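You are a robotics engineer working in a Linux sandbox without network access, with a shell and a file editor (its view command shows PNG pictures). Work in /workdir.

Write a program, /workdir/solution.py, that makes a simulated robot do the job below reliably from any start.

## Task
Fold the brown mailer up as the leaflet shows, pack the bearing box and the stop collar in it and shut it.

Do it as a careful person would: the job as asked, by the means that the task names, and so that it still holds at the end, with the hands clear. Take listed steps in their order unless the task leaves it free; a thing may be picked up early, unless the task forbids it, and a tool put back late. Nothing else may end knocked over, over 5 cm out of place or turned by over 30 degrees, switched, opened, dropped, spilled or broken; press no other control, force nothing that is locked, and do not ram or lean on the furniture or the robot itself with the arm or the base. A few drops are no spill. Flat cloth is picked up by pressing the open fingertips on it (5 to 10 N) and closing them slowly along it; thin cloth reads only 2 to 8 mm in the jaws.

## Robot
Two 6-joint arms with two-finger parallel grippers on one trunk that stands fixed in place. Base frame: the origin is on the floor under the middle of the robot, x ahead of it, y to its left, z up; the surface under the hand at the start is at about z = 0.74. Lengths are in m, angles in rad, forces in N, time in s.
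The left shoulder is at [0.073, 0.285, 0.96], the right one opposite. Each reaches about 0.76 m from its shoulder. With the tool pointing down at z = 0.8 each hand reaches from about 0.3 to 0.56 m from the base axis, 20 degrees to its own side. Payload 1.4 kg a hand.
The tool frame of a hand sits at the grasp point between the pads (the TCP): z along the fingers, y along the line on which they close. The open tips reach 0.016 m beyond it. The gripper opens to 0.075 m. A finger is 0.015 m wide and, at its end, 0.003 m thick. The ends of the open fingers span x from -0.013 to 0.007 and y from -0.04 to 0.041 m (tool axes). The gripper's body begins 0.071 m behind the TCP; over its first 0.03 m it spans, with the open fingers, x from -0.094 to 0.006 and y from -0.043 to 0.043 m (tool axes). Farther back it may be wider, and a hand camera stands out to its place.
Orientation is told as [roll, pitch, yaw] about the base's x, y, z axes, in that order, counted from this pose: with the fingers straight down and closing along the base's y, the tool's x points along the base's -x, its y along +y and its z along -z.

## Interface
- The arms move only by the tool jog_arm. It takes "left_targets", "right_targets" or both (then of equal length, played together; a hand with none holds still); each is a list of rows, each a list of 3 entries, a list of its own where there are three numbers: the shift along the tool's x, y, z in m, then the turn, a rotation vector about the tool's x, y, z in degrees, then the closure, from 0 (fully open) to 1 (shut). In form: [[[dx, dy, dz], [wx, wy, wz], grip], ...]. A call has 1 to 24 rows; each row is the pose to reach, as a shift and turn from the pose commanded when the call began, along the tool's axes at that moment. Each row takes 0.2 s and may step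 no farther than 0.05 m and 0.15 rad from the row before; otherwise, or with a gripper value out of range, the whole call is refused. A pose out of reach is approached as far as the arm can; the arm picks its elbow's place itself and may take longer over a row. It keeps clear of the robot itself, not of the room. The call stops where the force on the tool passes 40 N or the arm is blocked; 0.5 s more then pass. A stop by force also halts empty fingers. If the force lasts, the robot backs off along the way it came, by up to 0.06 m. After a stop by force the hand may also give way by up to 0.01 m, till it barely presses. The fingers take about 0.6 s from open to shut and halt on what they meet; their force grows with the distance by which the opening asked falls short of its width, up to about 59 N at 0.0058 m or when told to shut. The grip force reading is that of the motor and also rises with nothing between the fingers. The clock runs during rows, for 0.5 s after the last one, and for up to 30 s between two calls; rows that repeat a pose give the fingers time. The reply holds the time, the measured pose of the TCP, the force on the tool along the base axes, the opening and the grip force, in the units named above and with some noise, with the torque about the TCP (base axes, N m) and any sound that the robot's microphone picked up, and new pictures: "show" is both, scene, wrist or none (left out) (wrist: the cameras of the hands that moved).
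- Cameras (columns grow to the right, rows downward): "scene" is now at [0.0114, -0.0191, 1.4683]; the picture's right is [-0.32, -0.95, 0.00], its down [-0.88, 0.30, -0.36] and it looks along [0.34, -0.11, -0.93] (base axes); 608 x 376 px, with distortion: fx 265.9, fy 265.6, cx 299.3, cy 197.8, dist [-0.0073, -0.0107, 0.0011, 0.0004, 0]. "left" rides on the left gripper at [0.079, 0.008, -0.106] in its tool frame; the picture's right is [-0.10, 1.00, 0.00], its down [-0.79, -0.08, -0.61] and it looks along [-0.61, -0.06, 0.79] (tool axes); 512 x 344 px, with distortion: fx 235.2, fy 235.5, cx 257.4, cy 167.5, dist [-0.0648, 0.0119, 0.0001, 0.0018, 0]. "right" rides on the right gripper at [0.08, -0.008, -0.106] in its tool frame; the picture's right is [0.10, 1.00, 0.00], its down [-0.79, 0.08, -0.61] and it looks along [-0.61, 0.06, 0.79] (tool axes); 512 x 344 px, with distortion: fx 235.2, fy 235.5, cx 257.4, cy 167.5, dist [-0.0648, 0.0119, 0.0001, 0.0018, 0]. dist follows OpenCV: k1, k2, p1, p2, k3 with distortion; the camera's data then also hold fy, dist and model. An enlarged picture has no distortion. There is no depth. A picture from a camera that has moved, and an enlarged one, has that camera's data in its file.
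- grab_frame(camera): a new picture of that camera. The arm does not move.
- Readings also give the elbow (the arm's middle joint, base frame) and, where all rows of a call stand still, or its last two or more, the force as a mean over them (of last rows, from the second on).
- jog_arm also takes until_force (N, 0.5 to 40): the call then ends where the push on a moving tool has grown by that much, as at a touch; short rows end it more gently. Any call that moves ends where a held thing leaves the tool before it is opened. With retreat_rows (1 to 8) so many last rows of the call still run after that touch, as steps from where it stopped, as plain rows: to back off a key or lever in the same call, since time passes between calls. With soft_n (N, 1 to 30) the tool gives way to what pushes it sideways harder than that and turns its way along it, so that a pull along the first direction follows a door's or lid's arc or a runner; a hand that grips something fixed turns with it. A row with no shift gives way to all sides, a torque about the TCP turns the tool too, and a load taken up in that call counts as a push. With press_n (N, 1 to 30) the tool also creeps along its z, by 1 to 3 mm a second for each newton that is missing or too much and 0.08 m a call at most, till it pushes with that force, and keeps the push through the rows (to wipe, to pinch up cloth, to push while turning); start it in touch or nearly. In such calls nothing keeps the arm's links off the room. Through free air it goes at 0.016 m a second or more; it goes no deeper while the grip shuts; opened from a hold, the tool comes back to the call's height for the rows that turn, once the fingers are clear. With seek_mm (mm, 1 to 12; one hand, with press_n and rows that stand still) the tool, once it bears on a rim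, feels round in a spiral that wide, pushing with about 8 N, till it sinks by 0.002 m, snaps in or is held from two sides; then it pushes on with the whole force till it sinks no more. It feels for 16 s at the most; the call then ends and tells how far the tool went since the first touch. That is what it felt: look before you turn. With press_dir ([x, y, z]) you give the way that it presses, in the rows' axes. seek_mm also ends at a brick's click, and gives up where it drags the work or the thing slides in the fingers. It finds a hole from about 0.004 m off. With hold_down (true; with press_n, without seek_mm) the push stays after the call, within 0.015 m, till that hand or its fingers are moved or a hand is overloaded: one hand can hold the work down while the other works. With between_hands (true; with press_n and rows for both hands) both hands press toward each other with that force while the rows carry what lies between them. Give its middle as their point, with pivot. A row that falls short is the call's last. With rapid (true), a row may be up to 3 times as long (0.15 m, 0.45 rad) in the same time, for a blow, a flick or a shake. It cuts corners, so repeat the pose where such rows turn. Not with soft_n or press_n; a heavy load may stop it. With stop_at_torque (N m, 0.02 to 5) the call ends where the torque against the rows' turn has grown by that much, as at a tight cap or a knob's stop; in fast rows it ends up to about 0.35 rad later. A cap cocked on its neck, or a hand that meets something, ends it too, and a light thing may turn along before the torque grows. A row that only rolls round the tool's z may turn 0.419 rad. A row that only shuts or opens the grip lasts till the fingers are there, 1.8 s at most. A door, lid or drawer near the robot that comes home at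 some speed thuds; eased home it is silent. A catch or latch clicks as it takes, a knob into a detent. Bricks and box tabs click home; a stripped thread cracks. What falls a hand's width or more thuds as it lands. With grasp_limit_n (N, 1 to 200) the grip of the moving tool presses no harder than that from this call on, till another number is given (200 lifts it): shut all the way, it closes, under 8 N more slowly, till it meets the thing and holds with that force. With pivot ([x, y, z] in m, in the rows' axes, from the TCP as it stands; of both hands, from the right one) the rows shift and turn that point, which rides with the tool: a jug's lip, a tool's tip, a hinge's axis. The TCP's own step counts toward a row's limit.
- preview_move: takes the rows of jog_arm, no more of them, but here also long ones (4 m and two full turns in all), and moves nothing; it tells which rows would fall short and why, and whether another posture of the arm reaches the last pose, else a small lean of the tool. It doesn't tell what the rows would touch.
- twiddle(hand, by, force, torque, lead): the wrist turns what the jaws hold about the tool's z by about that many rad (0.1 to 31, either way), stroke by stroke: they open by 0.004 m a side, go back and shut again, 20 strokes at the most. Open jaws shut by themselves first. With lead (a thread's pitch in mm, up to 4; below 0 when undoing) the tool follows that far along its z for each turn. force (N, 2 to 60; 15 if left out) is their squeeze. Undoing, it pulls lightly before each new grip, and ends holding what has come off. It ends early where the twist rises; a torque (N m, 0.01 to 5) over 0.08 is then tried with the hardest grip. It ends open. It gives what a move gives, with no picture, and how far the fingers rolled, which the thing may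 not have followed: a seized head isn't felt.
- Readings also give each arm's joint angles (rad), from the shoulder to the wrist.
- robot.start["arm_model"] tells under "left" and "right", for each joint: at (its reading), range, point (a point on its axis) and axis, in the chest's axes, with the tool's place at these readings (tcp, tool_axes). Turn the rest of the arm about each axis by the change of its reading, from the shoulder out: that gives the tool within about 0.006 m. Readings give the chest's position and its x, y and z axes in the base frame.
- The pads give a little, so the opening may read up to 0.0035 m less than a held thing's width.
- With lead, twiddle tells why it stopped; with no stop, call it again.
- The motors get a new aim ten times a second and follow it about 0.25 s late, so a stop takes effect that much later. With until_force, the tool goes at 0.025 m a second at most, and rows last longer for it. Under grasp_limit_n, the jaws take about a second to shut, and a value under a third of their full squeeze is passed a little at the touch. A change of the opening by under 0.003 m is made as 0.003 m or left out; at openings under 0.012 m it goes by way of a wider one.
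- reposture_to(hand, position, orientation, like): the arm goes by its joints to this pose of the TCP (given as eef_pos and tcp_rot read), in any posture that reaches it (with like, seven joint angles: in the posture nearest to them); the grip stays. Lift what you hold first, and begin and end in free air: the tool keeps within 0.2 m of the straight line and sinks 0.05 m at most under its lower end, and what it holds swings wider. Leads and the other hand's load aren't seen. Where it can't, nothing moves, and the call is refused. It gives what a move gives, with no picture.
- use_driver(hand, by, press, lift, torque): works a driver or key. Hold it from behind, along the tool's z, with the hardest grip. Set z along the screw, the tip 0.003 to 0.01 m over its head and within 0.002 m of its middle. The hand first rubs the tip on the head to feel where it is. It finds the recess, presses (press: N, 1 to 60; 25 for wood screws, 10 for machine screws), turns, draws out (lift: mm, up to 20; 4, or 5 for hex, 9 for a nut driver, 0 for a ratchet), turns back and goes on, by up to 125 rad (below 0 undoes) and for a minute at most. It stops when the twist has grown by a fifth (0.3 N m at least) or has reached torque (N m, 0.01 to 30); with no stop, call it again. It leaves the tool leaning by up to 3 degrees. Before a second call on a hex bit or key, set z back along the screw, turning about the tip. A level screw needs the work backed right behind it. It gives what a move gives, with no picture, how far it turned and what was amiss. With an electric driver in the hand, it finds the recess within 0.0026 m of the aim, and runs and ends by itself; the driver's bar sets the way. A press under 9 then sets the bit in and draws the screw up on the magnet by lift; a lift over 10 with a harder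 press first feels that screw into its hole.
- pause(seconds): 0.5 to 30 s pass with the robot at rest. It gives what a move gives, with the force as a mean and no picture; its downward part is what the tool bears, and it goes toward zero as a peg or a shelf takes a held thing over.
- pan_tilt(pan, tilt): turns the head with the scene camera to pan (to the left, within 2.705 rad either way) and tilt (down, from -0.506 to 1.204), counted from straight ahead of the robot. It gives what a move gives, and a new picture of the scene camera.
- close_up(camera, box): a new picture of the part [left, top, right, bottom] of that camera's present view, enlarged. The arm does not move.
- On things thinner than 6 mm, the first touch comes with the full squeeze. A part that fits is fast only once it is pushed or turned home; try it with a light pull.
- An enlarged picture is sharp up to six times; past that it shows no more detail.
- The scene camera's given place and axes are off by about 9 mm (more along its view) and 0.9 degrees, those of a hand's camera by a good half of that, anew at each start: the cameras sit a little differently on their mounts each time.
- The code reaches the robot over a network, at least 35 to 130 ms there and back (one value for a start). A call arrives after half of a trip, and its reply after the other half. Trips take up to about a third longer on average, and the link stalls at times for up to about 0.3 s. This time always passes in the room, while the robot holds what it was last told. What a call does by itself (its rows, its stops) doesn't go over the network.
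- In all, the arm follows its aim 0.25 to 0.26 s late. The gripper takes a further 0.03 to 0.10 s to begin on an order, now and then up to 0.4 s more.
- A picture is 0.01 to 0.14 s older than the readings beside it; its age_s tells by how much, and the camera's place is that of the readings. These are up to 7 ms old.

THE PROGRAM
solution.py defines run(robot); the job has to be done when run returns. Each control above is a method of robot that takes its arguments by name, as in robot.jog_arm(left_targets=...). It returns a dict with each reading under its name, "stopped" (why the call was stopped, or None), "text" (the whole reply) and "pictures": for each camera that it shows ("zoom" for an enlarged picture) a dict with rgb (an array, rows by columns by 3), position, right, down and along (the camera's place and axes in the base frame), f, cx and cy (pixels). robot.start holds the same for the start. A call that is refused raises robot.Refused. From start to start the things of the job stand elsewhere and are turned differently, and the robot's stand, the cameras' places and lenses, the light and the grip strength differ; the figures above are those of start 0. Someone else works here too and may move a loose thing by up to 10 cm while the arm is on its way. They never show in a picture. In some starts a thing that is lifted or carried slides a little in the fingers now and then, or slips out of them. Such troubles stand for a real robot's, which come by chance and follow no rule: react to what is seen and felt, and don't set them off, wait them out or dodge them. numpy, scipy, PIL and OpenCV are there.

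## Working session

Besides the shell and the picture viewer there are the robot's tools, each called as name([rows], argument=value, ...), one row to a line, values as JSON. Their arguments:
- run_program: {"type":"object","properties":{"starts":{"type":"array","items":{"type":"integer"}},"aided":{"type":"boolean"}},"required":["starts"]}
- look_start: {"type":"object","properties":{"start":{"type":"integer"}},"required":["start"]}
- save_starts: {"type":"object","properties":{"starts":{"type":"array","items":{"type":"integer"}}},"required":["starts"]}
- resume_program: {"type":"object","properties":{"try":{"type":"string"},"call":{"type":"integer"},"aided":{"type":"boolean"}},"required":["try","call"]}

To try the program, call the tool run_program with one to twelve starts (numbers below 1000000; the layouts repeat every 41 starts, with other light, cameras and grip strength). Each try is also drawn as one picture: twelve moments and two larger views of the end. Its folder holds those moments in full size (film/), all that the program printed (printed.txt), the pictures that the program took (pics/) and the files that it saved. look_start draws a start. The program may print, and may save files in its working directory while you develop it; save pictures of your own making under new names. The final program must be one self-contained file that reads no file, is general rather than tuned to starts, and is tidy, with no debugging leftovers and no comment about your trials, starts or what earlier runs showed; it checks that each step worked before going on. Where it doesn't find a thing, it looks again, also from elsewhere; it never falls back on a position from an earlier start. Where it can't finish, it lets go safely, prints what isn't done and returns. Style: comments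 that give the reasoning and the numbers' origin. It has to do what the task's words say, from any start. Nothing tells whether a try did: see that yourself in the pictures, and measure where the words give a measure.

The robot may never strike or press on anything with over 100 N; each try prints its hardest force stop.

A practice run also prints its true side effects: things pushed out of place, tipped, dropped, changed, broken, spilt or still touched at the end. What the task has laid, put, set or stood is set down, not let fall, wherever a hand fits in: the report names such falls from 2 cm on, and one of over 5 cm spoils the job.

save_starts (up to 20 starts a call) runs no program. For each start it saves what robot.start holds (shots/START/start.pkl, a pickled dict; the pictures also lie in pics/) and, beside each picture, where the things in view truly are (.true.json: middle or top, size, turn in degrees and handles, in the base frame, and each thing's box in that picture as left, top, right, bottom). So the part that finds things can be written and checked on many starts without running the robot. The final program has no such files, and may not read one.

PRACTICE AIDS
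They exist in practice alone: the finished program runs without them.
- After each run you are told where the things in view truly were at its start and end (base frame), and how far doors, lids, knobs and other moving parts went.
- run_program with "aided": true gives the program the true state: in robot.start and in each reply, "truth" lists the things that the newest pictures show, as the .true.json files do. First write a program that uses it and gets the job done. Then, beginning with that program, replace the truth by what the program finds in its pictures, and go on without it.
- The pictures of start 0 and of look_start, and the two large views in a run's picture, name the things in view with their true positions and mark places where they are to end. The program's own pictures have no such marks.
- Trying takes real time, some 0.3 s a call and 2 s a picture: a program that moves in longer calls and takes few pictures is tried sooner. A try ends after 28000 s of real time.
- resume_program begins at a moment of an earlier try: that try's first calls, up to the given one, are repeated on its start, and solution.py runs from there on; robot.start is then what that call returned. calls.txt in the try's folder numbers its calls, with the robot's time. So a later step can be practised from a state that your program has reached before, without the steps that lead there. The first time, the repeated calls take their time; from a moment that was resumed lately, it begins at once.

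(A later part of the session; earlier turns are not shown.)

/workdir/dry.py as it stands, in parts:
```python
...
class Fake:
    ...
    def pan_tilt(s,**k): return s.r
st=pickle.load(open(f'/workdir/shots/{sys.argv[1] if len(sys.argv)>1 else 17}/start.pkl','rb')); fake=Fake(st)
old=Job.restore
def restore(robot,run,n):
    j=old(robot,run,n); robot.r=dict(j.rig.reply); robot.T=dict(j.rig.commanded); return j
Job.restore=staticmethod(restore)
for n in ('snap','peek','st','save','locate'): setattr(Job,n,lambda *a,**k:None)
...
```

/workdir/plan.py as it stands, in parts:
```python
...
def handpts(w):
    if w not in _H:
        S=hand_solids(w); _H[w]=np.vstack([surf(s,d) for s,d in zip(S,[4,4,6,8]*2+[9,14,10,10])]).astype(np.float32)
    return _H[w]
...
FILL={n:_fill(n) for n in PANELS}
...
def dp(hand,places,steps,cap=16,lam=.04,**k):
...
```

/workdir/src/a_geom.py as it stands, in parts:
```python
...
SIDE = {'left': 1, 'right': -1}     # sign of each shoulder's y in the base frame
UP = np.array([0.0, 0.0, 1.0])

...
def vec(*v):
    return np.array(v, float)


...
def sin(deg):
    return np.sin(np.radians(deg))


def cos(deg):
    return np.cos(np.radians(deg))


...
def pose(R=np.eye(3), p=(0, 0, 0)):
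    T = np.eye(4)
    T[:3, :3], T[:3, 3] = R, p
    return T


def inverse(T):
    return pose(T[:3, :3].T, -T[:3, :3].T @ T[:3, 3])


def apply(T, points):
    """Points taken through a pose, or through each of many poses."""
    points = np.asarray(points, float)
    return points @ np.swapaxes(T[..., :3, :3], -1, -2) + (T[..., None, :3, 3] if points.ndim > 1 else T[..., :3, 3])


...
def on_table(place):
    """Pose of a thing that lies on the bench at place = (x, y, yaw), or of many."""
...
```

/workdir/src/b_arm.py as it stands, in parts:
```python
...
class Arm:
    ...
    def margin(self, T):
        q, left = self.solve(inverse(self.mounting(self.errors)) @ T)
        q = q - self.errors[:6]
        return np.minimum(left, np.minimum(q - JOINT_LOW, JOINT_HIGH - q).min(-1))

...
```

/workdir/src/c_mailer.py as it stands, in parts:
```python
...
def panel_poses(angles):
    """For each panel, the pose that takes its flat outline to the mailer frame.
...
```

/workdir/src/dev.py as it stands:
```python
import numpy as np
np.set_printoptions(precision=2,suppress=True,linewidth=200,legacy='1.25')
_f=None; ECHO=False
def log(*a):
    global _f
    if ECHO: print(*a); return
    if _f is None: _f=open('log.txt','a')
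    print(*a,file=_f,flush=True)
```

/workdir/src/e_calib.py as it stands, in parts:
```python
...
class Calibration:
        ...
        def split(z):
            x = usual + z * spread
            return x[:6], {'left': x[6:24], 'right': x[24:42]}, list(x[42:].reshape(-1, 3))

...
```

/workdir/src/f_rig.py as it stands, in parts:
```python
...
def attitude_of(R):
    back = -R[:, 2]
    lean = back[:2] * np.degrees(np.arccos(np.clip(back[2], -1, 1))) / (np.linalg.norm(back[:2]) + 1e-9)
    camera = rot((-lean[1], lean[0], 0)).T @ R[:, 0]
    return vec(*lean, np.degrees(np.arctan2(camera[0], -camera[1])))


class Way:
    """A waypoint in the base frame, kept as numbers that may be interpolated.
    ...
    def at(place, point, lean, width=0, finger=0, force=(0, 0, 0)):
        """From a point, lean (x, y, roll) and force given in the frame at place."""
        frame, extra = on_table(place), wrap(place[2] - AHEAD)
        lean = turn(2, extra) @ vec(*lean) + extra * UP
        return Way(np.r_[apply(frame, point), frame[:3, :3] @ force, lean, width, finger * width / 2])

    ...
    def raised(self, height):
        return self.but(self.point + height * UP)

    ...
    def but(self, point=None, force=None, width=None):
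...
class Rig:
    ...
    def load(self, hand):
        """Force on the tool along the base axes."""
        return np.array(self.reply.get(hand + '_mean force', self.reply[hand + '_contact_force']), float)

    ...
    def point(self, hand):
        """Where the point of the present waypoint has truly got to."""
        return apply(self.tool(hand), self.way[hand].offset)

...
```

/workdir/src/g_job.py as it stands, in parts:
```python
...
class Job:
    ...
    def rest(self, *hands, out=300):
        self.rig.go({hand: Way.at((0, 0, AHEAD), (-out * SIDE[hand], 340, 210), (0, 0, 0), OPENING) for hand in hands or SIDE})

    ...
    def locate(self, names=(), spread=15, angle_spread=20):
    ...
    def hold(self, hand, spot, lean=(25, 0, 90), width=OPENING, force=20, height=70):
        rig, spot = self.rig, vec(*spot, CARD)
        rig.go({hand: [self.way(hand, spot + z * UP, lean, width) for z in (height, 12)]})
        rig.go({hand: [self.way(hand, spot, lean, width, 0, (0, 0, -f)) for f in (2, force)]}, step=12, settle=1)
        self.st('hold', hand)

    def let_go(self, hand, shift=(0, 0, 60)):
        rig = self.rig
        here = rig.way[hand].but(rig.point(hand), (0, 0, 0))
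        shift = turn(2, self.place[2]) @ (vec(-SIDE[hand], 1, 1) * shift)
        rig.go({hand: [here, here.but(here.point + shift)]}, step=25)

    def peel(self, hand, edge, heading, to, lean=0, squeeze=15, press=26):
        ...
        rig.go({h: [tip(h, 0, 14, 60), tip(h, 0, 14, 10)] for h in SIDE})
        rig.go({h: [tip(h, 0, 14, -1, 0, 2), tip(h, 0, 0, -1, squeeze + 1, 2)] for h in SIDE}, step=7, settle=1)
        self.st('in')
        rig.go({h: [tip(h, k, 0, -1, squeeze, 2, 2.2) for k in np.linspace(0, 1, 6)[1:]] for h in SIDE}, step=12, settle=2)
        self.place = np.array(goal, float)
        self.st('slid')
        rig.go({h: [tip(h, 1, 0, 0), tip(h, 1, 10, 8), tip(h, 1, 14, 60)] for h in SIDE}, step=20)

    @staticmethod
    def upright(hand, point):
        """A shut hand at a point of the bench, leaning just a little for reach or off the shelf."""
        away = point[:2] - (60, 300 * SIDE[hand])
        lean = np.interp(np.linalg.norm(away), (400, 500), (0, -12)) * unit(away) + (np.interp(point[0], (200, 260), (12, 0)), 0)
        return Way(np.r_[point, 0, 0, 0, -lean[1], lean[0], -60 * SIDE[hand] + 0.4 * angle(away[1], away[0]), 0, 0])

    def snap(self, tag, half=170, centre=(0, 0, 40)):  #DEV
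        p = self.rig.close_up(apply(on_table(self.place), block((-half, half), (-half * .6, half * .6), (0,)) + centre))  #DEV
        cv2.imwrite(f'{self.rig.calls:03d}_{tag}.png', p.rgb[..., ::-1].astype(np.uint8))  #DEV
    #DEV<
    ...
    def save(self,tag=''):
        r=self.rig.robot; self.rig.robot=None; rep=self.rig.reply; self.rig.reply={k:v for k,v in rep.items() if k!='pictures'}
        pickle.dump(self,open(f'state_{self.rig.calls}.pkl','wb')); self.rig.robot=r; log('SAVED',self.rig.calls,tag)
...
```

View /workdir/runs/032_start17/film.png

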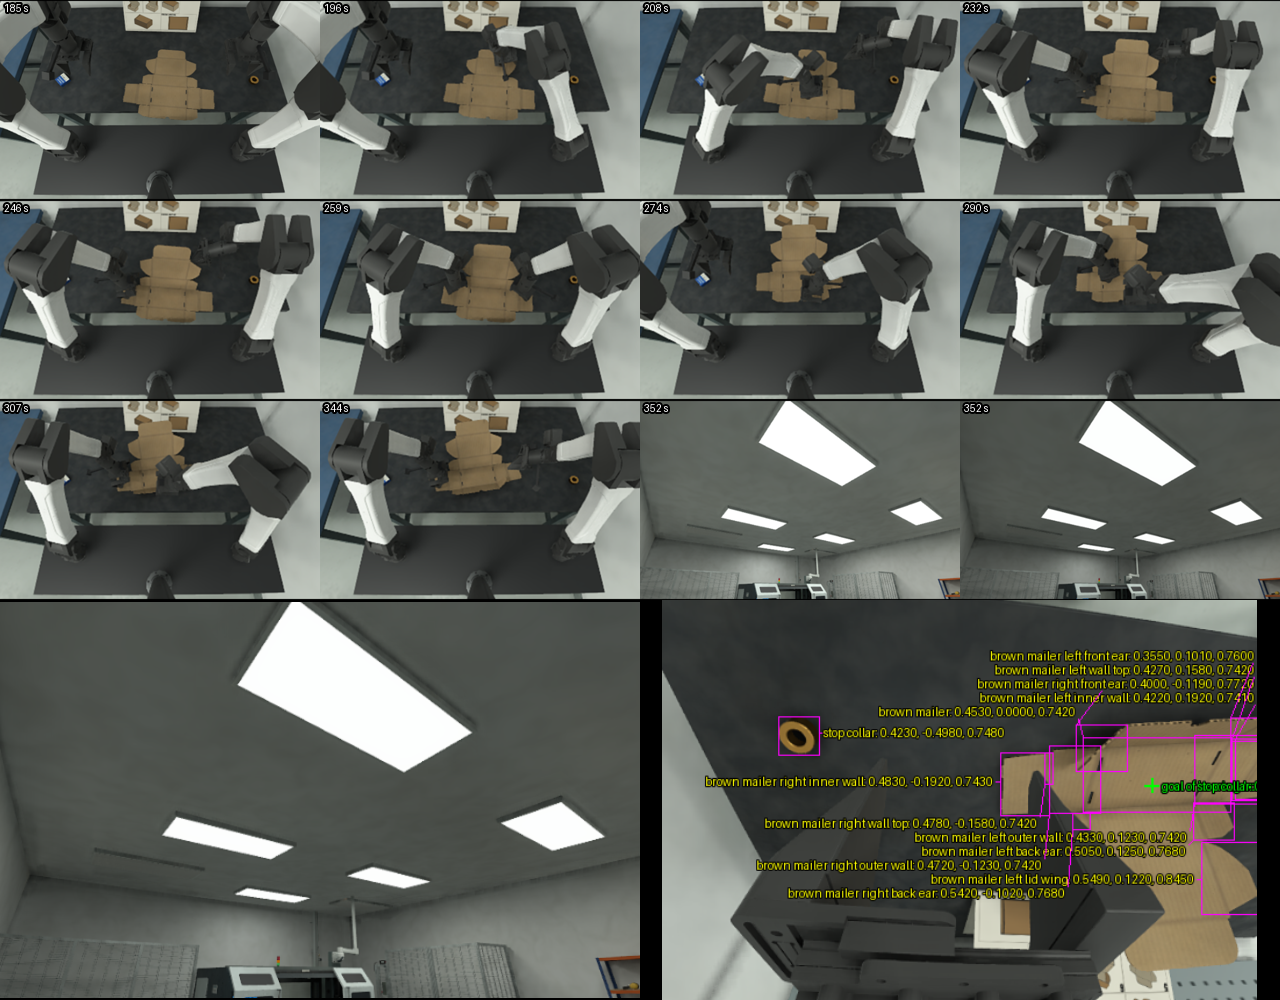

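View /workdir/start0/pics/000_scene.png

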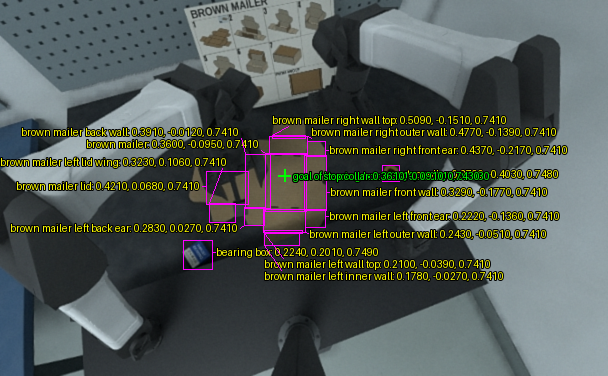

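```bash
cd /workdir && cat runs/031_start17/log.txt | tr -s ' ' | tail -40; cat runs/031_start17/solution.py; cat runs/025_start17/log.txt | tr -s ' ' | tail -22; cat runs/025_start17/solution.py
```

```text
110 192s down r [ 70.9 182. 2.7] e[ 6. -4. -3.] F[-3.4 0.3 27.2] w74.7 | M[339, -54, 742] -95.0
111 194s closed r [ 74.8 181.5 2. ] e[10. -4. -3.] F[-1.5 0.1 26.8] w67.1 | M[339, -56, 742] -96.0
112 196s tilted r [ 75.1 179.6 8.3] e[11. -6. 3.] F[ 0.7 0.2 25.9] w62.1 | RLW=37 M[339, -56, 742] -96.0
114 200s peeled r [ 74.2 180. 65.2] e[ 1. -1. -3.] F[-0.7 -0.3 -0.2] w74.7 | RLW=13 M[339, -56, 742] -96.0
117 210s hold l [-1.6 -7.3 4.3] e[-2. -2. 1.] F[ 0.6 -1. 20.1] w49.0 | RLW=13 M[339, -56, 741] -96.0
NEAR 118 {'table right': 12}
118 212s under r [127.4 190.4 2.1] e[9. 4. 0.] F[3.5 1.1 0.9] w0.0 | RLW=16 M[339, -56, 741] -96.0
NEAR 119 {'table right': 12}
119 214s in r [ 99.1 189.4 9.9] e[4. 3. 4.] F[ 1.9 0.6 -0.4] w0.0 | RLW=44 M[339, -56, 741] -96.0
NEAR 120 {'table right': 12}
120 215s in r [ 80.2 193.8 10.8] e[10. 8. -0.] F[ 4.5 1.2 -1.4] w0.0 | BW=4 lid=2 RLW=47 M[340, -54, 741] -94.0
122 216s th 10 r [ 78.8 192.7 22.1] e[11. 9. -3.] F[ 3.4 1.8 -1.5] w0.0 | BW=9 lid=4 RLW=42 M[340, -54, 741] -94.0
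123 217s th 20 r [ 77.4 186.5 39.8] e[ 9. 8. -7.] F[ 2.5 2.3 -2.4] w0.0 | BW=16 lid=7 RLW=39 M[340, -54, 741] -94.0
124 218s th 35 r [ 78. 171.6 70.2] e[10. 9. -6.] F[ 3.3 2. -1.7] w0.0 | BW=31 lid=8 RLW=36 M[340, -54, 741] -94.0
125 220s th 50 r [ 78.1 143.7 97.8] e[10. 4. -3.] F[ 1.9 -1.1 -0.7] w0.0 | BW=48 lid=8 RLW=29 M[340, -54, 741] -94.0
126 221s th 65 r [ 78.5 115.3 113.2] e[11. 5. -6.] F[ 3.5 1.4 -1.4] w0.0 | BW=63 lid=8 RLW=22 M[340, -54, 741] -94.0
127 223s th 80 r [ 79.7 82.5 121.4] e[12. 4. -8.] F[4.2 2.4 0.1] w0.0 | BW=79 lid=7 RLW=22 M[340, -54, 741] -94.0
129 225s back r [ 70.3 166.8 80.7] e[2. 4. 4.] F[1.2 0.7 1.2] w0.0 | BW=44 lid=3 RLW=27 M[340, -54, 741] -94.0
132 232s hold l [-201.3 -2.4 4. ] e[-1. -2. 1.] F[ 1.1 -0.8 23.8] w64.9 | BW=39 lid=2 RLW=24 M[329, -45, 742] -96.0
133 233s th 50 r [ 66.7 134.8 103.1] e[-1. -5. 2.] F[-0.1 0.8 -0.5] w0.0 | BW=49 LOW=1 LWT=1 lid=2 RLW=25 M[329, -45, 746] -96.0 tilt 2
134 234s th 65 r [ 66.9 107.9 119.6] e[-1. -3. 0.] F[ 0.6 1.2 -1.1] w0.0 | BW=62 LIW=1 LOW=1 LWT=1 lid=3 RLW=22 M[329, -45, 747] -96.0 tilt 2
135 236s th 80 r [ 67.9 77.3 128.3] e[-0. -1. -1.] F[0.4 1.5 0.3] w0.0 | BW=76 lid=5 RLW=22 M[329, -45, 746] -96.0 tilt 2
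136 237s th 95 r [ 69.4 44.1 129.9] e[ 1. -0. -1.] F[0. 1.8 0. ] w0.0 | BW=90 lid=5 RLW=22 M[329, -45, 742] -96.0
137 238s th 110 r [ 69.9 9.3 122. ] e[ 2. -2. -1.] F[0.6 1.3 0.2] w0.0 | BW=106 lid=5 RLW=22 M[329, -45, 742] -96.0
138 240s th 120 r [ 70.4 -11.4 112.5] e[ 2. -3. -1.] F[-0.1 1.9 0.3] w0.0 | BW=117 lid=5 RLW=22 M[329, -45, 742] -96.0
139 241s th 130 r [ 69.5 -29.8 99.1] e[ 2. -2. -1.] F[-0.6 3. 0.4] w0.0 | lid=5 RLW=22 M[329, -45, 742] -96.0
140 242s th 140 r [ 70.2 -44.3 84.4] e[ 2. -1. 0.] F[0.9 1.7 1.2] w0.0 | LBE=-1 lid=8 RBE=-1 RLW=22 M[329, -45, 742] -96.0
141 243s th 145 r [ 70.2 -50.7 76.3] e[ 2. -1. 1.] F[1.9 1.3 1.9] w0.0 | LBE=-3 lid=13 RBE=-3 RLW=22 M[329, -45, 742] -96.0
143 246s back r [ 68.2 105.1 123.5] e[0. 1. 2.] F[-0.6 2.4 -0.8] w0.0 | BW=70 LBE=-1 lid=1 RBE=-1 RLW=22 M[329, -45, 742] -96.0
locate [333.7 -44.3 -95.4 71.9] moved [-10.7 7.9 -0.5] 189 0.9 | lid=1 RBE=-1 RLW=22 M[329, -45, 742] -96.0
SAVED 148 
import sys; sys.path.insert(0,'/workdir/src')
from g_job import *
def run(robot):
    j=Job.restore(robot,'030_start17',108); rig=j.rig; R,Lh='right','left'
    j.peel(R,(134.5,186),0,28,25); j.st('peeled',R)
    on=lambda th,x,y,z=-CARD/2: apply(panel_poses({'back':th,'lid':4})['lid'],(x,y,z))
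    nr=lambda th: panel_poses({'back':th})['back'][:3,2]
    W=lambda p,lean,F=(0,0,0): j.way(R,p,lean,0,0,F)
    rig.go({R:W((160,186,70),(50,-10,0))})
    j.hold(Lh,(0,-5),(25,0,90),50,20)
    rig.go({R:[W((150,186,20),(55,-10,0)),W((145,186,2),(55,-10,0)),W((118,186,2),(55,-10,0))]},step=20); j.st('under',R)
    for p,l in (((95,186,6),58),((70,186,11),61)):
        rig.go({R:W(p,(l,-10,0),(-1.5,0,1))},step=12,settle=1); j.st('in',R)
    j.snap('under')
    def push(th): 
        k=[0,15,35,60,80,100,115,136]
        return W(on(th,68,186,-4),[np.interp(th,k,v) for v in ([60,70,72,68,58,46,40,35],[-10,-10,-10,0,8,14,10,5],[0]*8)],2*nr(th))
    for th in (10,20,35,50,65,80):
        rig.go({R:push(th)},step=15,settle=1); j.st(f'th {th}',R)
    j.snap('80')
    rig.go({R:[push(th).but(force=0) for th in (65,50,35)]},step=25); j.st('back',R)
    j.let_go(Lh,(30,0,110)); j.hold(Lh,(200,0),(25,0,90),65,24,height=110)
    for th in (50,65,80,95,110,120,130,140,145):
        rig.go({R:push(th)},step=15,settle=1); j.st(f'th {th}',R)
    j.snap('140')
    rig.go({R:[push(th).but(force=0) for th in (130,115,100,85,68)]},step=25); j.st('back',R)
    j.let_go(R,(100,0,20)); j.let_go(Lh); j.rest(); j.angles.update({'back':75,'right wing':15}); j.locate(['back']); j.snap('end'); j.save(); robot.pan_tilt(pan=2.5,tilt=-0.5)
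102 159s hold l [-44.2 63.5 2.8] e[-4. -4. -0.] F[-1.3 -2.5 24. ] w74.5 | FW=11 M[401, -2, 742] -93.0
NEAR 103 {'shelf right': 5}
103 163s under r [ 55.5 -117.6 4.6] e[ 0. -2. 2.] F[ 0.6 -1.7 0.4] w49.1 | FW=11 M[401, -2, 742] -93.0
104 164s th 20 r [ 55.2 -115.1 10.1] e[ 0. -5. -1.] F[ 0.3 -3.3 -0.5] w49.3 | FW=16 M[401, -2, 742] -93.0
105 166s th 35 r [ 52.6 -109.4 22.6] e[-2. -7. -3.] F[-1.6 -3. -1.6] w49.3 | FW=27 M[401, -2, 742] -93.0
106 167s th 50 r [ 55.7 -104.9 30.7] e[ 1. -13. -7.] F[ 0.2 -5.1 -2.3] w49.4 | FW=36 M[402, -3, 742] -93.0 tilt 1
107 168s th 70 r [ 54.5 -88.3 42.8] e[ -1. -13. -6.] F[-0.6 -4.3 0.7] w49.4 | FW=54 M[402, -3, 742] -93.0
108 169s th 90 r [ 55.2 -72.1 44.3] e[ 0. -14. -8.] F[-1.1 -3.7 -0.3] w49.3 | FW=70 M[402, -3, 742] -93.0
NEAR 110 {'hands': 13}
110 170s th 110 r [ 57.4 -51. 46.7] e[ 2. -10. -3.] F[ 0.7 -4.4 0.4] w49.3 | FW=98 M[402, -3, 742] -93.0
NEAR 111 {'hands': 4}
111 172s th 130 r [ 56.8 -31.9 41. ] e[ 2. -7. -0.] F[ 0.7 -3.3 2.2] w49.1 | FW=122 M[402, -3, 742] -93.0
NEAR 112 {'hands': -1}
112 173s th 145 r [ 55.8 -22. 35.2] e[ 1. -6. 3.] F[ 0.5 -3.6 4.7] w49.1 | FW=136 LFE=-2 RFE=-2 M[402, -3, 741] -93.0
NEAR 113 {'hands': -7}
113 174s th 160 r [ 60.4 -27.4 34.2] e[ 5. -18. 14.] F[ 6.8 -9.4 13.1] w48.8 | FW=135 LFE=-2 RFE=-2 M[402, -3, 741] -93.0
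NEAR 115 {'hands': -7}
115 175s th 170 r [ 61.6 -28.3 33.8] e[ 7. -21. 22.] F[ 8.4 -12.3 19.1] w48.8 | FW=135 LFE=-2 RFE=-2 M[402, -3, 741] -93.0
NEAR 116 {'hands': -1}
116 178s free r [ 57.8 -85.2 86.6] e[ 3. -0. -3.] F[ 0.6 0. -0.7] w49.1 | FW=75 LFE=-1 RFE=-1 M[402, -3, 742] -93.0
locate [406.7 -2.3 -92. 65.3] moved [ 1.1 -1.2 0.7] 292 0.94 | FW=75 LFE=-1 RFE=-1 M[402, -3, 742] -93.0
SAVED 120 
import sys; sys.path.insert(0,'/workdir/src')
from g_job import *
def run(robot):
    j=Job.restore(robot,'024_start17',98); rig=j.rig; R,Lh='right','left'
    j.rest(); j.angles={'front':11}; j.locate(['front'])
    j.hold(Lh,(40,68),(25,0,90),75,24)
    on=lambda th,x,y,z=-CARD/2: apply(panel_poses({'front':th})['front'],(x,y,z))
    W=lambda p,lean,w=50,F=(0,0,0): j.way(R,p,lean,w,1,F)
    rig.go({R:[W((55,-135,70),(0,-25,90)),W((55,-130,3),(0,-28,90)),W((55,-116,3),(0,-28,90))]},step=25); j.st('under',R)
    for th in (20,35,50,70,90,110,130,145,160,170):
        # pad on the top edge until the wall is as steep as the pad, then the tip on its face
        lean=np.interp(th,[20,60,110,160],[28,32,25,15]); n=-panel_poses({'front':th})['front'][:3,2]
        d=vec(0,sin(lean),-cos(lean))
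        p=on(th,55,-119)+12*d if th<90-lean else on(th,55,-107)
        rig.go({R:W(p,(np.interp(th,[20,90],[0,15]),-lean,90),50,-2.5*n)},step=10,settle=1); j.st(f'th {th}',R)
        if th in (90,160): j.snap(str(th))
    rig.go({R:[W(on(th,55,-107,-6),(15,-25,90)) for th in (140,110,85)]+[W((55,-85,90),(15,-25,90))]},step=20); j.st('free',R); j.let_go(Lh); j.rest(); j.angles['front']=80; j.locate(['front']); j.snap('end'); j.save()
```

```bash
cd /workdir
python3 - <<'E'
import re
s=open('/workdir/src/g_job.py').read()
s=s.replace("""    @staticmethod
    def restore(robot,run,n):
        j=pickle.load(open(f'/workdir/runs/{run}/state_{n}.pkl','rb'));""","""    @classmethod
    def restore(cls,robot,run,n):
        j=pickle.load(open(f'/workdir/runs/{run}/state_{n}.pkl','rb')); j.__class__=cls;""")
open('/workdir/src/g_job.py','w').write(s)
s=open('/workdir/dry.py').read()
s=s.replace("""old=Job.restore
def restore(robot,run,n):
    j=old(robot,run,n);""","""old=Job.restore.__func__
def restore(cls,robot,run,n):
    j=old(cls,robot,run,n);""").replace("Job.restore=staticmethod(restore)","Job.restore=classmethod(restore)")
open('/workdir/dry.py','w').write(s)
E
cat > src/h_fold.py <<'E'
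from g_job import *  #DEV


def between(value, knots, *columns):
    return vec(*(np.interp(value, knots, column) for column in columns))


class Folder(Job):
    def on(self, name, x, y, z=0, **angles):
        """A point of a panel's flat outline in the mailer frame, and the way that folds the panel."""
        T = panel_poses({**self.angles, **{n.replace('_', ' '): a for n, a in angles.items()}})[name]
        return apply(T, (x, y, z)), T[:3, 2]

    def bend(self, hand, path, start, end, force, most, stride=14):
        rig, angles = self.rig, np.arange(start - 20, end + 20.0)
        track, reached = np.array([path(a).point for a in angles]), start
        for _ in range(30):
            way = path(min(reached + stride, end + 2))
            rig.go({hand: way.but(force=force * way.force)}, step=14, settle=1)
            tip = rig.point(hand)
            reached = angles[np.linalg.norm(track - tip, axis=1).argmin()]
            self.st(f'bend {reached:.0f} f{force:.1f}', hand)
            force = max(force + 0.14 * (way.point - tip) @ way.force, 0)
            if reached >= end - 2 or force > most:
                break
        return reached

    def ease(self, hand, path, start, end):
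        self.rig.go({hand: [path(a).but(force=0) for a in np.linspace(start, end, 6)[1:]]}, step=20)

    def front_wall(self, hand):
        rig, other = self.rig, OTHER[hand]

        def path(x):
            def way(fold):
                lean = np.interp(fold, (20, 60, 110, 160), (28, 32, 25, 15))
                edge, push = self.on('front', x, -119, -CARD / 2, front=fold)
                along = vec(0, sin(lean), -cos(lean)) if fold < 90 - lean else vec(0, cos(fold), -sin(fold))
                width = np.interp(fold, (90, 120), (50, 10))
                return self.way(hand, edge + 11 * along, (np.interp(fold, (10, 50), (5, 18)), -lean, 90), width, 1, push)
            return way
        self.peel(hand, (55, -119), -90, 28, -18, squeeze=11)
        self.rest(hand)
        self.locate()
        self.hold(other, (55, -2), (28, 0, 90), 55, 28)
        rig.go({hand: [self.way(hand, p, (5, -28, 90), 50, 1) for p in ((55, -135, 70), (55, -130, 3), (55, -116, 3))]}, step=25)
        self.st('under', hand)
        reached = self.bend(hand, path(55), 8, 80, 3, 9)
        self.ease(hand, path(55), reached, 20)
        self.let_go(other, (10, 0, 100))
        self.hold(other, (168, 0), (40, 0, 90), OPENING, 30, height=110)
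        rig.go({hand: path(-35)(20).but(force=0)}, step=25)
        reached = self.bend(hand, path(-35), 30, 140, 1, 8)
        self.ease(hand, path(-35), reached, 62)
        self.let_go(hand)
        self.let_go(other)
        self.angles['front'] = 75
E
sed -i "s/^UP = np.array/OTHER = {'left': 'right', 'right': 'left'}\nUP = np.array/" src/a_geom.py
cat > solution.py <<'E'
import sys; sys.path.insert(0,'/workdir/src')
from h_fold import *
def run(robot):
    j=Folder.restore(robot,'031_start17',148); rig=j.rig; R,Lh='right','left'; j.angles={'back':71,'right wing':22}
    def P(pl,z,f): return {h:Way.at(pl,(-200*SIDE[h],-5,z),(-15*SIDE[h],0,-85*SIDE[h]),0,0,(0,0,-f)) for h in SIDE}
    def go(*ps,**k): rig.go({h:[p[h] for p in ps] for h in SIDE},**k)
    g=vec(460,0,-90); go(P(j.place,70,0),P(j.place,12,0)); go(P(j.place,3,5),step=10,settle=1); go(P(g,3,5),step=10,settle=2); j.st('dragged'); go(P(g,20,0),P(g,80,0)); j.rest(); j.place=vec(435,-6,-91); j.locate(['back'],25); j.save()
    j.front_wall(R)
    j.rest(); j.locate(['front','back']); j.snap('end'); j.save(); robot.pan_tilt(pan=2.5,tilt=-0.5)
E
./dry.py
```

```text
dry ok, t=332
```

resume_program(try="031_start17", call=148, aided=true)

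```text
start 17: the program ran to its end; ended at 338 s after 46 calls; force stops 0; side effects: none; picture: runs/033_start17/film.png
truly, at the start (base frame, m): brown mailer middle [0.416, -0.052, 0.741], turned -105.0 degrees; bearing box middle [0.534, 0.222, 0.749], turned 45.0 degrees; brown mailer inside top [0.42, -0.053, 0.743], turned -105.0 degrees; stop collar middle [0.528, -0.239, 0.748], turned 26.0 degrees; brown mailer right inner wall middle [0.367, -0.24, 0.742], turned to -0.0 degrees (shut 90.0, open 0.0); brown mailer right wall top middle [0.376, -0.207, 0.742], turned to -0.0 degrees (shut 90.0, open 0.0); brown mailer right outer wall middle [0.385, -0.173, 0.742], turned to 0.0 degrees (shut 90.0, open 0.0); brown mailer right front ear middle [0.303, -0.141, 0.742], turned to 0.0 degrees (shut 90.0, open 0.0); brown mailer left inner wall middle [0.465, 0.136, 0.742], turned to 0.0 degrees (shut 90.0, open 0.0)
truly, at the end (base frame, m): brown mailer middle [0.413, -0.017, 0.742], turned -92.0 degrees; bearing box middle [0.431, 0.495, 0.749], turned 45.0 degrees; brown mailer inside top [0.417, -0.017, 0.743], turned -92.0 degrees; stop collar middle [0.423, -0.498, 0.748], turned 27.0 degrees; brown mailer right inner wall middle [0.405, -0.21, 0.742], turned to 0.0 degrees (shut 90.0, open 0.0); brown mailer right front ear middle [0.343, -0.129, 0.77], turned to -1.1 degrees (shut 90.0, open 0.0); brown mailer left inner wall middle [0.421, 0.177, 0.742], turned to 0.5 degrees (shut 90.0, open 0.0); brown mailer right wall top middle [0.406, -0.176, 0.742], turned to 0.0 degrees (shut 90.0, open 0.0); brown mailer right lid wing middle [0.509, -0.124, 0.852], turned to 21.5 degrees (shut 90.0, open 0.0); brown mailer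 left front ear middle [0.352, 0.101, 0.77], turned to -1.1 degrees (shut 90.0, open 0.0); brown mailer left wall top middle [0.42, 0.143, 0.742], turned to -0.4 degrees (shut 90.0, open 0.0); brown mailer right outer wall middle [0.408, -0.141, 0.742], turned to 0.0 degrees (shut 90.0, open 0.0); brown mailer right back ear middle [0.478, -0.134, 0.768], turned to -1.0 degrees (shut 90.0, open 0.0); brown mailer left outer wall middle [0.418, 0.108, 0.742], turned to -0.1 degrees (shut 90.0, open 0.0); brown mailer left lid wing middle [0.526, 0.084, 0.848], turned to 0.0 degrees (shut 90.0, open 0.0); brown mailer left back ear middle [0.488, 0.095, 0.768], turned to -1.0 degrees (shut 90.0, open 0.0)
truly, parts that move: brown mailer right inner wall turns from 90 (shut) to 0 (open) degrees: -0 at the start, -0 to -0 on the way, 0 at the end; brown mailer right wall top turns from 90 (shut) to 0 (open) degrees: -0 at the start, -0 to -0 on the way, 0 at the end; brown mailer right outer wall turns from 90 (shut) to 0 (open) degrees: 0 at the start, 0 to 0.7 on the way, 0 at the end; brown mailer right front ear turns from 90 (shut) to 0 (open) degrees: 0 at the start, -3.2 to 0 on the way, -1.1 at the end; brown mailer left inner wall turns from 90 (shut) to 0 (open) degrees: 0 at the start, 0 to 1 on the way, 0.5 at the end; brown mailer right lid wing turns from 90 (shut) to 0 (open) degrees: 21.6 at the start, 21.5 to 21.6 on the way, 21.5 at the end; brown mailer right back ear turns from 90 (shut) to 0 (open) degrees: -1 at the start, -1 to -1 on the way, -1 at the end; brown mailer tuck flap turns from 90 (shut) to 0 (open) degrees: 0.1 at the start, 0.1 to 0.1 on the way, 0.1 at the end
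```

```bash
cd /workdir && ./rr 60
```

```text
/workdir/runs/033_start17/
151 263s dragged l [-246.3 71.4 3.7] e[8 -26 1] F[1.5 -3.1 5.8] w0.0 r [158.5 100.9 3.2] e[15 -35 0] F[1.4 -4 6.7] w0.0 | LBE=-1 RBE=-1 RLW=22 M[415, -16, 742] -92.0
locate [421.2 -14.3 -91.5 66.5] moved [-13.8 -8.3 -0.5] 203 0.91 | LBE=-1 RBE=-1 RLW=22 M[417, -16, 742] -92.0
SAVED 154 
156 275s down r [62.8 -50 3.5] e[8 -1 -1] F[0.6 7.1 26.2] w73.8 | BW=64 LBE=-1 RBE=-1 RLW=22 M[417, -16, 741] -92.0
157 277s closed r [64.3 -59.5 0.5] e[9 -10 -4] F[0.1 2 27.3] w63.2 | BW=64 LBE=-1 RBE=-1 RLW=22 M[412, -15, 742] -93.0
158 280s tilted r [63.5 -68.6 7.8] e[9 -20 3] F[-0.3 -3.2 26.9] w60.5 | BW=64 FW=32 LBE=-1 RBE=-1 RLW=22 M[412, -15, 741] -93.0
locate [416.7 -14.2 -92] moved [-4.5 0.1 -0.5] 185 0.74 | LBE=-1 RBE=-1 RLW=22 M[412, -15, 741] -93.0
164 293s hold l [-57.2 -6.4 0.1] e[-2 -4 -3] F[1.1 -0.6 27.9] w54.7 | BW=64 FW=10 LBE=-1 RBE=-1 M[412, -15, 741] -93.0
165 297s under r [58.6 -117.8 3.8] e[4 -2 1] F[2.2 -0.8 0.8] w49.0 | BW=64 FW=10 LBE=-1 M[412, -15, 741] -93.0
166 298s bend 20 f3.0 r [54.3 -114.5 12.9] e[-1 -5 -1] F[-0.8 -3 -1] w49.3 | BW=64 FW=19 LBE=-1 M[412, -15, 741] -93.0
167 299s bend 29 f3.4 r [53.8 -109.9 22.8] e[-1 -6 -3] F[-0.8 -2.6 -3.3] w49.3 | BW=64 FW=29 LBE=-1 M[412, -15, 741] -93.0
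168 300s bend 39 f4.2 r [53.8 -103.7 32.2] e[-1 -6 -1] F[-0.6 -3.8 -2.8] w49.4 | BW=64 FW=40 LBE=-1 M[412, -15, 741] -93.0
169 302s bend 59 f4.9 r [53.5 -85.1 46] e[-2 4 5] F[0.2 -3.2 -0.8] w49.3 | BW=64 FW=60 LBE=-1 M[412, -15, 741] -92.0
170 302s bend 73 f4.0 r [53.6 -73.6 51.3] e[-1 -1 1] F[-0.2 -2.7 -2.4] w49.3 | BW=64 FW=73 LBE=-1 RBE=-1 M[412, -15, 741] -92.0
171 304s bend 82 f4.0 r [54.4 -64.9 53.2] e[-1 0 1] F[0.4 -2.9 -1.8] w49.3 | BW=64 FW=83 LBE=-1 RBE=-1 M[412, -15, 741] -92.0
175 313s hold l [-165.9 -5.2 3] e[2 -5 -0] F[0.6 -1.3 30.4] w74.7 | FW=40 LBE=-1 RBE=-1 M[412, -16, 742] -92.0
177 316s bend 45 f1.0 r [-36.6 -95.1 34.7] e[-2 2 0] F[0 0 -1.1] w49.0 | BW=64 FW=45 LBE=-1 RBE=-1 M[412, -16, 742] -92.0
178 317s bend 55 f0.8 r [-37.9 -88.2 42.4] e[-3 -4 -2] F[-1.9 -1.3 -1.6] w49.1 | BW=64 FW=55 LBE=-1 LIW=1 LOW=-2 LWT=1 RBE=-1 M[412, -16, 743] -92.0
179 318s bend 62 f1.4 r [-36.8 -81.7 45.6] e[-2 -5 -3] F[-1.2 -2.1 -1.5] w49.1 | BW=64 FW=62 LBE=-1 LIW=1 LOW=-1 RBE=-1 M[412, -16, 742] -92.0
180 319s bend 73 f2.3 r [-35.8 -73.2 50] e[-1 -3 -1] F[1.1 -2.7 -1] w49.1 | BW=64 FW=72 LBE=-1 LIW=1 LOW=-2 LWT=1 RBE=-1 M[412, -16, 743] -92.0
181 320s bend 81 f2.7 r [-36 -65.6 51.4] e[-1 -5 -1] F[-0.2 -3.2 -0.2] w49.3 | BW=64 FW=80 LBE=-1 LIW=1 LOW=-2 RBE=-1 M[412, -16, 742] -92.0
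182 321s bend 91 f3.4 r [-35.7 -56.7 52.7] e[-1 -3 -0] F[0.3 -3.7 -0.4] w43.6 | BW=64 FW=90 LBE=-1 LIW=1 LOW=-2 RBE=-1 M[412, -16, 742] -92.0
183 322s bend 100 f3.9 r [-35.3 -49 50.3] e[-0 -4 -1] F[0.8 -5.2 0] w29.9 | BW=64 FW=101 LBE=-1 RBE=-1 ROW=1 M[413, -16, 742] -92.0
184 323s bend 114 f4.4 r [-35.1 -36.8 49.4] e[-0 0 0] F[0.2 -3.9 0.9] w18.2 | BW=64 FW=113 LBE=-1 RBE=-1 M[413, -16, 742] -92.0
185 324s bend 127 f4.4 r [-34.4 -25.8 44.1] e[1 0 1] F[1 -4.2 1.1] w10.5 | BW=64 FW=127 LBE=-1 RBE=-1 M[413, -16, 742] -92.0
186 325s bend 136 f4.5 r [-34.4 -19.6 38.6] e[1 -2 4] F[0.8 -4.5 3.1] w10.7 | BW=64 FW=136 LBE=-1 LFE=-1 RBE=-1 RFE=-2 M[413, -16, 742] -92.0
187 326s bend 138 f5.1 r [-35.4 -16.9 39.2] e[-0 -0 5] F[-0 -4.4 4.3] w10.7 | BW=64 FW=138 LBE=-1 LFE=-3 RBE=-1 RFE=-3 M[413, -16, 742] -92.0
locate [417.6 -15.4 -91.8 64.6 66.3] moved [0.9 -1.2 0.2] 287 0.94 | LBE=-1 LFE=-1 RBE=-1 RFE=-1 RLW=22 M[413, -17, 742] -92.0
SAVED 193 
28.03:53
```

```bash
cd /workdir && cat > chk.py <<'E'
"""offline: clearance of a hand (Way) from the card, table, shelf, joint limits"""
import sys; sys.path.insert(0,'/workdir/src'); sys.path.insert(0,'/workdir')
from plan import *
from h_fold import *
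import pickle
def load(run,n,cls=Folder):
    j=pickle.load(open(f'/workdir/runs/{run}/state_{n}.pkl','rb')); j.__class__=cls; return j
def ab(n): return ''.join(w[0] for w in n.split()).upper() if ' ' in n else n
def clear(j,hand,way,A,t0=12,skip=(),other=None,top=3):
    F=inverse(on_table(j.place)); H=apply(F@way.pose,handpts(int(round(way.width)))); tip=apply(F,way.point)
    t=np.linalg.norm(H-tip,axis=1); out=[]; tree=cKDTree(H[t>t0]); tt=t[t>t0]
    for n,T in panel_poses(A).items():
        if n in skip: continue
        d,i=tree.query(apply(T,FILL[n][::2]),distance_upper_bound=40); k=d.argmin()
        if np.isfinite(d[k]): out.append((d[k]-1.5,f'{ab(n)}={d[k]-1.5:.0f}@{tt[i[k]]:.0f}'))
    W=apply(way.pose,handpts(int(round(way.width))))
    sh=np.linalg.norm(np.maximum(np.maximum(SHELF.min(0)-W,W-SHELF.max(0)),0),axis=1).min()
    s=' '.join(o[1] for o in sorted(out)[:top])+f' | tab={H[t>50,2].min():.0f} ik={j.rig.arms[hand].margin(way.pose):.0f}'+(f' shelf={sh:.0f}' if sh<40 else '')
    if other is not None:
        s+=f' hands={cKDTree(apply(other.pose,handpts(int(round(other.width))))).query(W)[0].min():.0f}'
    return f'{tip.round().astype(int)} {attitude_of(F[:3,:3]@way.pose[:3,:3]).round().astype(int)} '+s
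E
cat > p2.py <<'E'
from chk import *
places=[(415,-15,-92),(430,15,-88)]
for wall,s,W in (('front',-1,73),('back',1,63)):
  for y in (70,):
    name=f'right {wall} ear'; A0={'front':73,'back':63,'right wing':22}
    if wall=='back': A0['right front ear']=80
    steps=[]
    for ph in (0,30,60,90,120,145,165):
        A={**A0,name:ph}; steps.append(dict(pt=on(name,A,132,y*s,-4.5),A=A))
    print(wall,y); dp('right',places,steps)
E
python3 p2.py
```

```text
front 70
[132 -65  13] [ 60 -20 -15] score 6 best 6 card=6 table=7 ik=60 shelf=68 q=[3, 45, 135, -33, -58, 34]
[129 -44  19] [ 50 -30 -30] score 7 best 10 card=7 table=21 ik=52 shelf=47 q=[5, 42, 141, -45, -45, 52]
[115 -28  24] [ 40 -20 -45] score 15 best 22 card=15 table=32 ik=73 shelf=75 q=[10, 37, 129, -15, -36, 62]
[ 95 -20  27] [ 40 -10 -60] score 17 best 22 card=17 table=26 ik=83 shelf=99 q=[12, 41, 118, 2, -37, 76]
[ 73 -24  26] [ 40   0 -75] score 19 best 21 card=19 table=24 ik=53 shelf=99 q=[14, 45, 110, 15, -39, 91]
[ 58 -34  23] [ 40  10 -75] score 16 best 25 card=16 table=20 ik=57 shelf=99 q=[16, 50, 100, 30, -41, 89]
[ 51 -46  19] [ 30  20 -75] score 18 best 21 card=18 table=21 ik=56 shelf=99 q=[19, 55, 87, 50, -34, 89]
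back 70
[132  67  11] [ 40 -40 -30] score 6 best 6 card=6 table=16 ik=86 shelf=99 q=[8, 47, 122, -39, -32, 51]
[129  47  21] [ 60 -30 -30] score 6 best 6 card=6 table=6 ik=65 shelf=99 q=[2, 55, 115, -37, -55, 56]
[115  32  29] [ 60 -30 -30] score 14 best 19 card=14 table=14 ik=68 shelf=99 q=[4, 52, 120, -41, -54, 58]
[95 25 33] [ 40 -30 -45] score 21 best 27 card=21 table=41 ik=81 shelf=99 q=[13, 40, 125, -26, -31, 68]
[73 28 31] [ 20 -20 -60] score 14 best 18 card=14 table=53 ik=69 shelf=99 q=[21, 38, 111, 6, -12, 82]
[58 38 26] [  0 -30 -60] score 15 best 19 card=15 table=59 ik=57 shelf=99 q=[33, 38, 108, 8, 15, 87]
[51 49 20] [  0 -30 -60] score 15 best 20 card=15 table=53 ik=57 shelf=99 q=[33, 41, 104, 9, 15, 87]
```

```bash
cd /workdir && cat >> src/h_fold.py <<'E'

    def ear(self, hand, wall):
        s, knots = (-1 if wall == 'front' else 1), (0, 30, 60, 90, 120, 145, 165)
        leans = (((55, 50, 42, 40, 38, 35, 30), (-22, -26, -20, -12, -3, 5, 10), (-18, -30, -45, -55, -65, -70, -70)) if s < 0 else
                 ((55, 58, 54, 42, 26, 12, 5), (-25, -28, -30, -28, -24, -26, -28), (-25, -28, -32, -42, -55, -60, -60)))

        def path(fold, x=130, z=-4):
            point, push = self.on(f'right {wall} ear', x, 72 * s, z, **{f'right_{wall}_ear': fold})
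            return self.way(hand, point, between(fold, knots, *leans), 0, 0, push)
        beside = path(0, 168, -14).but(force=0)
        self.rig.go({hand: [beside.raised(80), beside, path(0, 130, -14).but(force=0)]})
        self.st('behind', hand)
        reached = self.bend(hand, path, 0, 165, 1.3, 5, stride=24)
        self.snap(hand + wall, 120)
        self.ease(hand, path, reached, 75)
        self.rig.go({hand: [path(75, 135, -16).but(force=0), path(75, 135, -30).but(force=0).raised(70)]}, step=25)
        self.angles[f'{hand} {wall} ear'] = 85
        self.st('free', hand)
E
cat > p2.py <<'E'
from chk import *
j=load('033_start17',193); j.angles={'front':74,'back':64,'right wing':22}
for hand in SIDE:
  for wall in ('front','back'):
    s, knots = (-1 if wall == 'front' else 1), (0, 30, 60, 90, 120, 145, 165)
    leans = (((55, 50, 42, 40, 38, 35, 30), (-22, -26, -20, -12, -3, 5, 10), (-18, -30, -45, -55, -65, -70, -70)) if s < 0 else
                 ((55, 58, 54, 42, 26, 12, 5), (-25, -28, -30, -28, -24, -26, -28), (-25, -28, -32, -42, -55, -60, -60)))
    def path(fold, x=130, z=-4):
        point, push = j.on(f'right {wall} ear', x, 72 * s, z, **{f'right_{wall}_ear': fold})
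        return j.way(hand, point, between(fold, knots, *leans), 0, 0, push)
    n=f'{hand} {wall} ear'
    if hand=='right':
      for w,f in [(path(0,168,-14),0),(path(0,130,-14),0)]+[(path(f),f) for f in knots]+[(path(75, 135, -16),85),(path(75, 135, -30).raised(70),85)]:
        print(wall,f,clear(j,hand,w,{**j.angles,n:f}))
    j.angles[n]=85
E
python3 p2.py
```

```text
front 0 [168 -74  13] [ 55 -22 -18] RI=16@12 RT=20@12 RO=25@12 | tab=13 ik=31
front 0 [130 -74  13] [ 55 -22 -18] RFE=1@17 RO=14@12 RT=15@27 | tab=13 ik=29
front 0 [130 -65  15] [ 55 -22 -18] RFE=-0@13 RO=14@12 RT=17@23 | tab=15 ik=31
front 30 [127 -45  21] [ 50 -26 -30] RFE=0@12 RO=19@12 RT=22@27 | tab=25 ik=31
front 60 [113 -29  25] [ 42 -20 -45] RFE=5@12 RO=22@12 RT=29@34 | tab=29 ik=38
front 90 [ 94 -22  27] [ 40 -12 -55] RFE=5@13 RO=23@12 RI=25@129 | tab=28 ik=45
front 120 [ 73 -26  26] [ 38  -3 -65] RFE=5@13 base=21@12 RO=22@15 | tab=30 ik=34
front 145 [ 60 -36  24] [ 35   5 -70] RFE=4@12 base=19@12 RO=22@27 | tab=31 ik=29
front 165 [ 52 -47  20] [ 30  10 -70] RFE=3@12 front=12@12 base=16@12 | tab=31 ik=28
front 85 [117 -23  27] [ 41 -16 -50] RO=23@12 RFE=25@12 RT=28@32 | tab=29 ik=44
front 85 [131 -26  96] [ 41 -16 -50]  | tab=98 ik=45
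back 0 [168  76   9] [ 55 -25 -25] RI=14@18 RT=19@13 RO=24@13 | tab=8 ik=32
back 0 [130  76   9] [ 55 -25 -25] RBE=-0@17 RI=5@91 RO=13@18 | tab=8 ik=35
back 0 [130  67  14] [ 55 -25 -25] RBE=0@13 RI=9@91 RO=13@12 | tab=12 ik=35
back 30 [127  48  23] [ 58 -28 -28] RBE=1@12 RI=12@91 RO=20@12 | tab=14 ik=33
back 60 [113  34  30] [ 54 -30 -32] RBE=2@13 RI=22@112 RO=27@12 | tab=24 ik=39
back 90 [94 27 33] [ 42 -28 -42] RBE=5@12 RFE=27@22 RO=30@12 | tab=40 ik=46
back 120 [73 30 31] [ 26 -24 -55] RBE=6@12 RFE=15@64 RW=17@116 | tab=50 ik=39
back 145 [60 40 27] [ 12 -26 -60] RBE=7@12 RW=7@131 RFE=9@91 | tab=55 ik=31
back 165 [52 51 22] [  5 -28 -60] RBE=4@12 RW=6@131 back=12@12 | tab=54 ik=30
back 85 [117  28  33] [ 48 -29 -37] RBE=25@12 RO=30@12 RI=33@112 | tab=33 ik=44
back 85 [131  31 101] [ 48 -29 -37]  | tab=101 ik=43
```

```bash
cd /workdir && cat > p2.py <<'E'
from chk import *
places=[(415,-15,-92),(440,15,-88)]
for wall,s in (('back',1),('front',-1)):
    name=f'right {wall} ear'; A0={'front':73,'back':67,'right wing':25}
    if wall=='front': A0['right back ear']=85
    steps=[]
    for ph in (0,30,60,90,120,145,165):
        A={**A0,name:ph}; steps.append(dict(pt=on(name,A,130,72*s,-5),A=A))
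    print(wall); dp('right',places,steps,cap=22,t0=14)
E
python3 p2.py
```

```text
back
[130  67  14] [ 60 -10 -15] score 6 best 8 card=8 table=6 ik=57 shelf=99 q=[3, 65, 79, 19, -59, 26]
[127  48  22] [ 60 -10   0] score 12 best 15 card=12 table=19 ik=58 shelf=99 q=[4, 59, 87, 15, -59, 13]
[114  33  28] [ 60 -10 -15] score 21 best 23 card=21 table=21 ik=59 shelf=99 q=[5, 57, 93, 9, -59, 29]
[95 26 31] [ 50 -20 -30] score 27 best 27 card=27 table=33 ik=86 shelf=99 q=[9, 47, 110, -11, -45, 51]
[74 28 30] [ 40 -30 -45] score 22 best 25 card=22 table=39 ik=85 shelf=99 q=[15, 43, 120, -25, -29, 70]
[60 38 26] [ 30 -40 -60] score 19 best 24 card=19 table=36 ik=62 shelf=83 q=[22, 42, 126, -37, -13, 86]
[53 49 22] [ 20 -40 -75] score 21 best 26 card=21 table=35 ik=33 shelf=88 q=[26, 41, 123, -29, -2, 100]
front
[130 -66  15] [ 40 -30 -60] score 5 best 5 card=5 table=9 ik=35 shelf=12 q=[8, 39, 147, -44, -34, 78]
[127 -46  21] [ 40 -30 -60] score 15 best 15 card=15 table=15 ik=44 shelf=32 q=[8, 38, 142, -39, -34, 78]
[114 -30  26] [ 40 -30 -60] score 19 best 25 card=19 table=20 ik=51 shelf=47 q=[10, 38, 138, -37, -33, 80]
[ 95 -23  28] [ 40 -10 -75] score 21 best 26 card=21 table=24 ik=53 shelf=99 q=[11, 41, 119, 1, -37, 91]
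[ 74 -26  27] [ 40   0 -75] score 21 best 22 card=21 table=26 ik=54 shelf=99 q=[14, 46, 108, 17, -39, 90]
[ 60 -35  24] [ 30  10 -75] score 16 best 17 card=16 table=35 ik=51 shelf=99 q=[18, 49, 95, 38, -32, 91]
[ 53 -47  21] [ 40  10 -75] score 12 best 18 card=12 table=18 ik=53 shelf=99 q=[17, 50, 101, 28, -41, 90]
```

```bash
cd /workdir && python3 - <<'E'
s=open('src/h_fold.py').read()
s=s.replace("(-18, -30, -45, -55, -65, -70, -70)","(-25, -35, -50, -65, -72, -75, -75)").replace("((55, 58, 54, 42, 26, 12, 5), (-25, -28, -30, -28, -24, -26, -28), (-25, -28, -32, -42, -55, -60, -60))","((58, 58, 57, 50, 40, 30, 22), (-12, -12, -13, -20, -30, -37, -39), (-12, -10, -15, -30, -45, -58, -68))")
s=s.replace("((55, 50, 42, 40, 38, 35, 30), (-22, -26, -20, -12, -3, 5, 10)","((53, 48, 42, 40, 38, 35, 35), (-22, -26, -24, -12, -2, 6, 10)")
open('src/h_fold.py','w').write(s)
E
cat > solution.py <<'E'
import sys; sys.path.insert(0,'/workdir/src')
from h_fold import *
def run(robot):
    j=Folder.restore(robot,'033_start17',193); rig=j.rig; R,Lh='right','left'; j.angles={'back':64,'front':74,'right wing':22}
    for h in (Lh,R):
        j.hold(OTHER[h],(175,0),(30,0,90),75,26,height=100)
        j.ear(h,'back'); j.ear(h,'front')
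        j.let_go(OTHER[h],(20,0,100))
    j.rest(); j.locate(['back']); j.snap('end'); j.save(); robot.pan_tilt(pan=2.5,tilt=-0.5)
E
./dry.py
```

```text
dry ok, t=420
```

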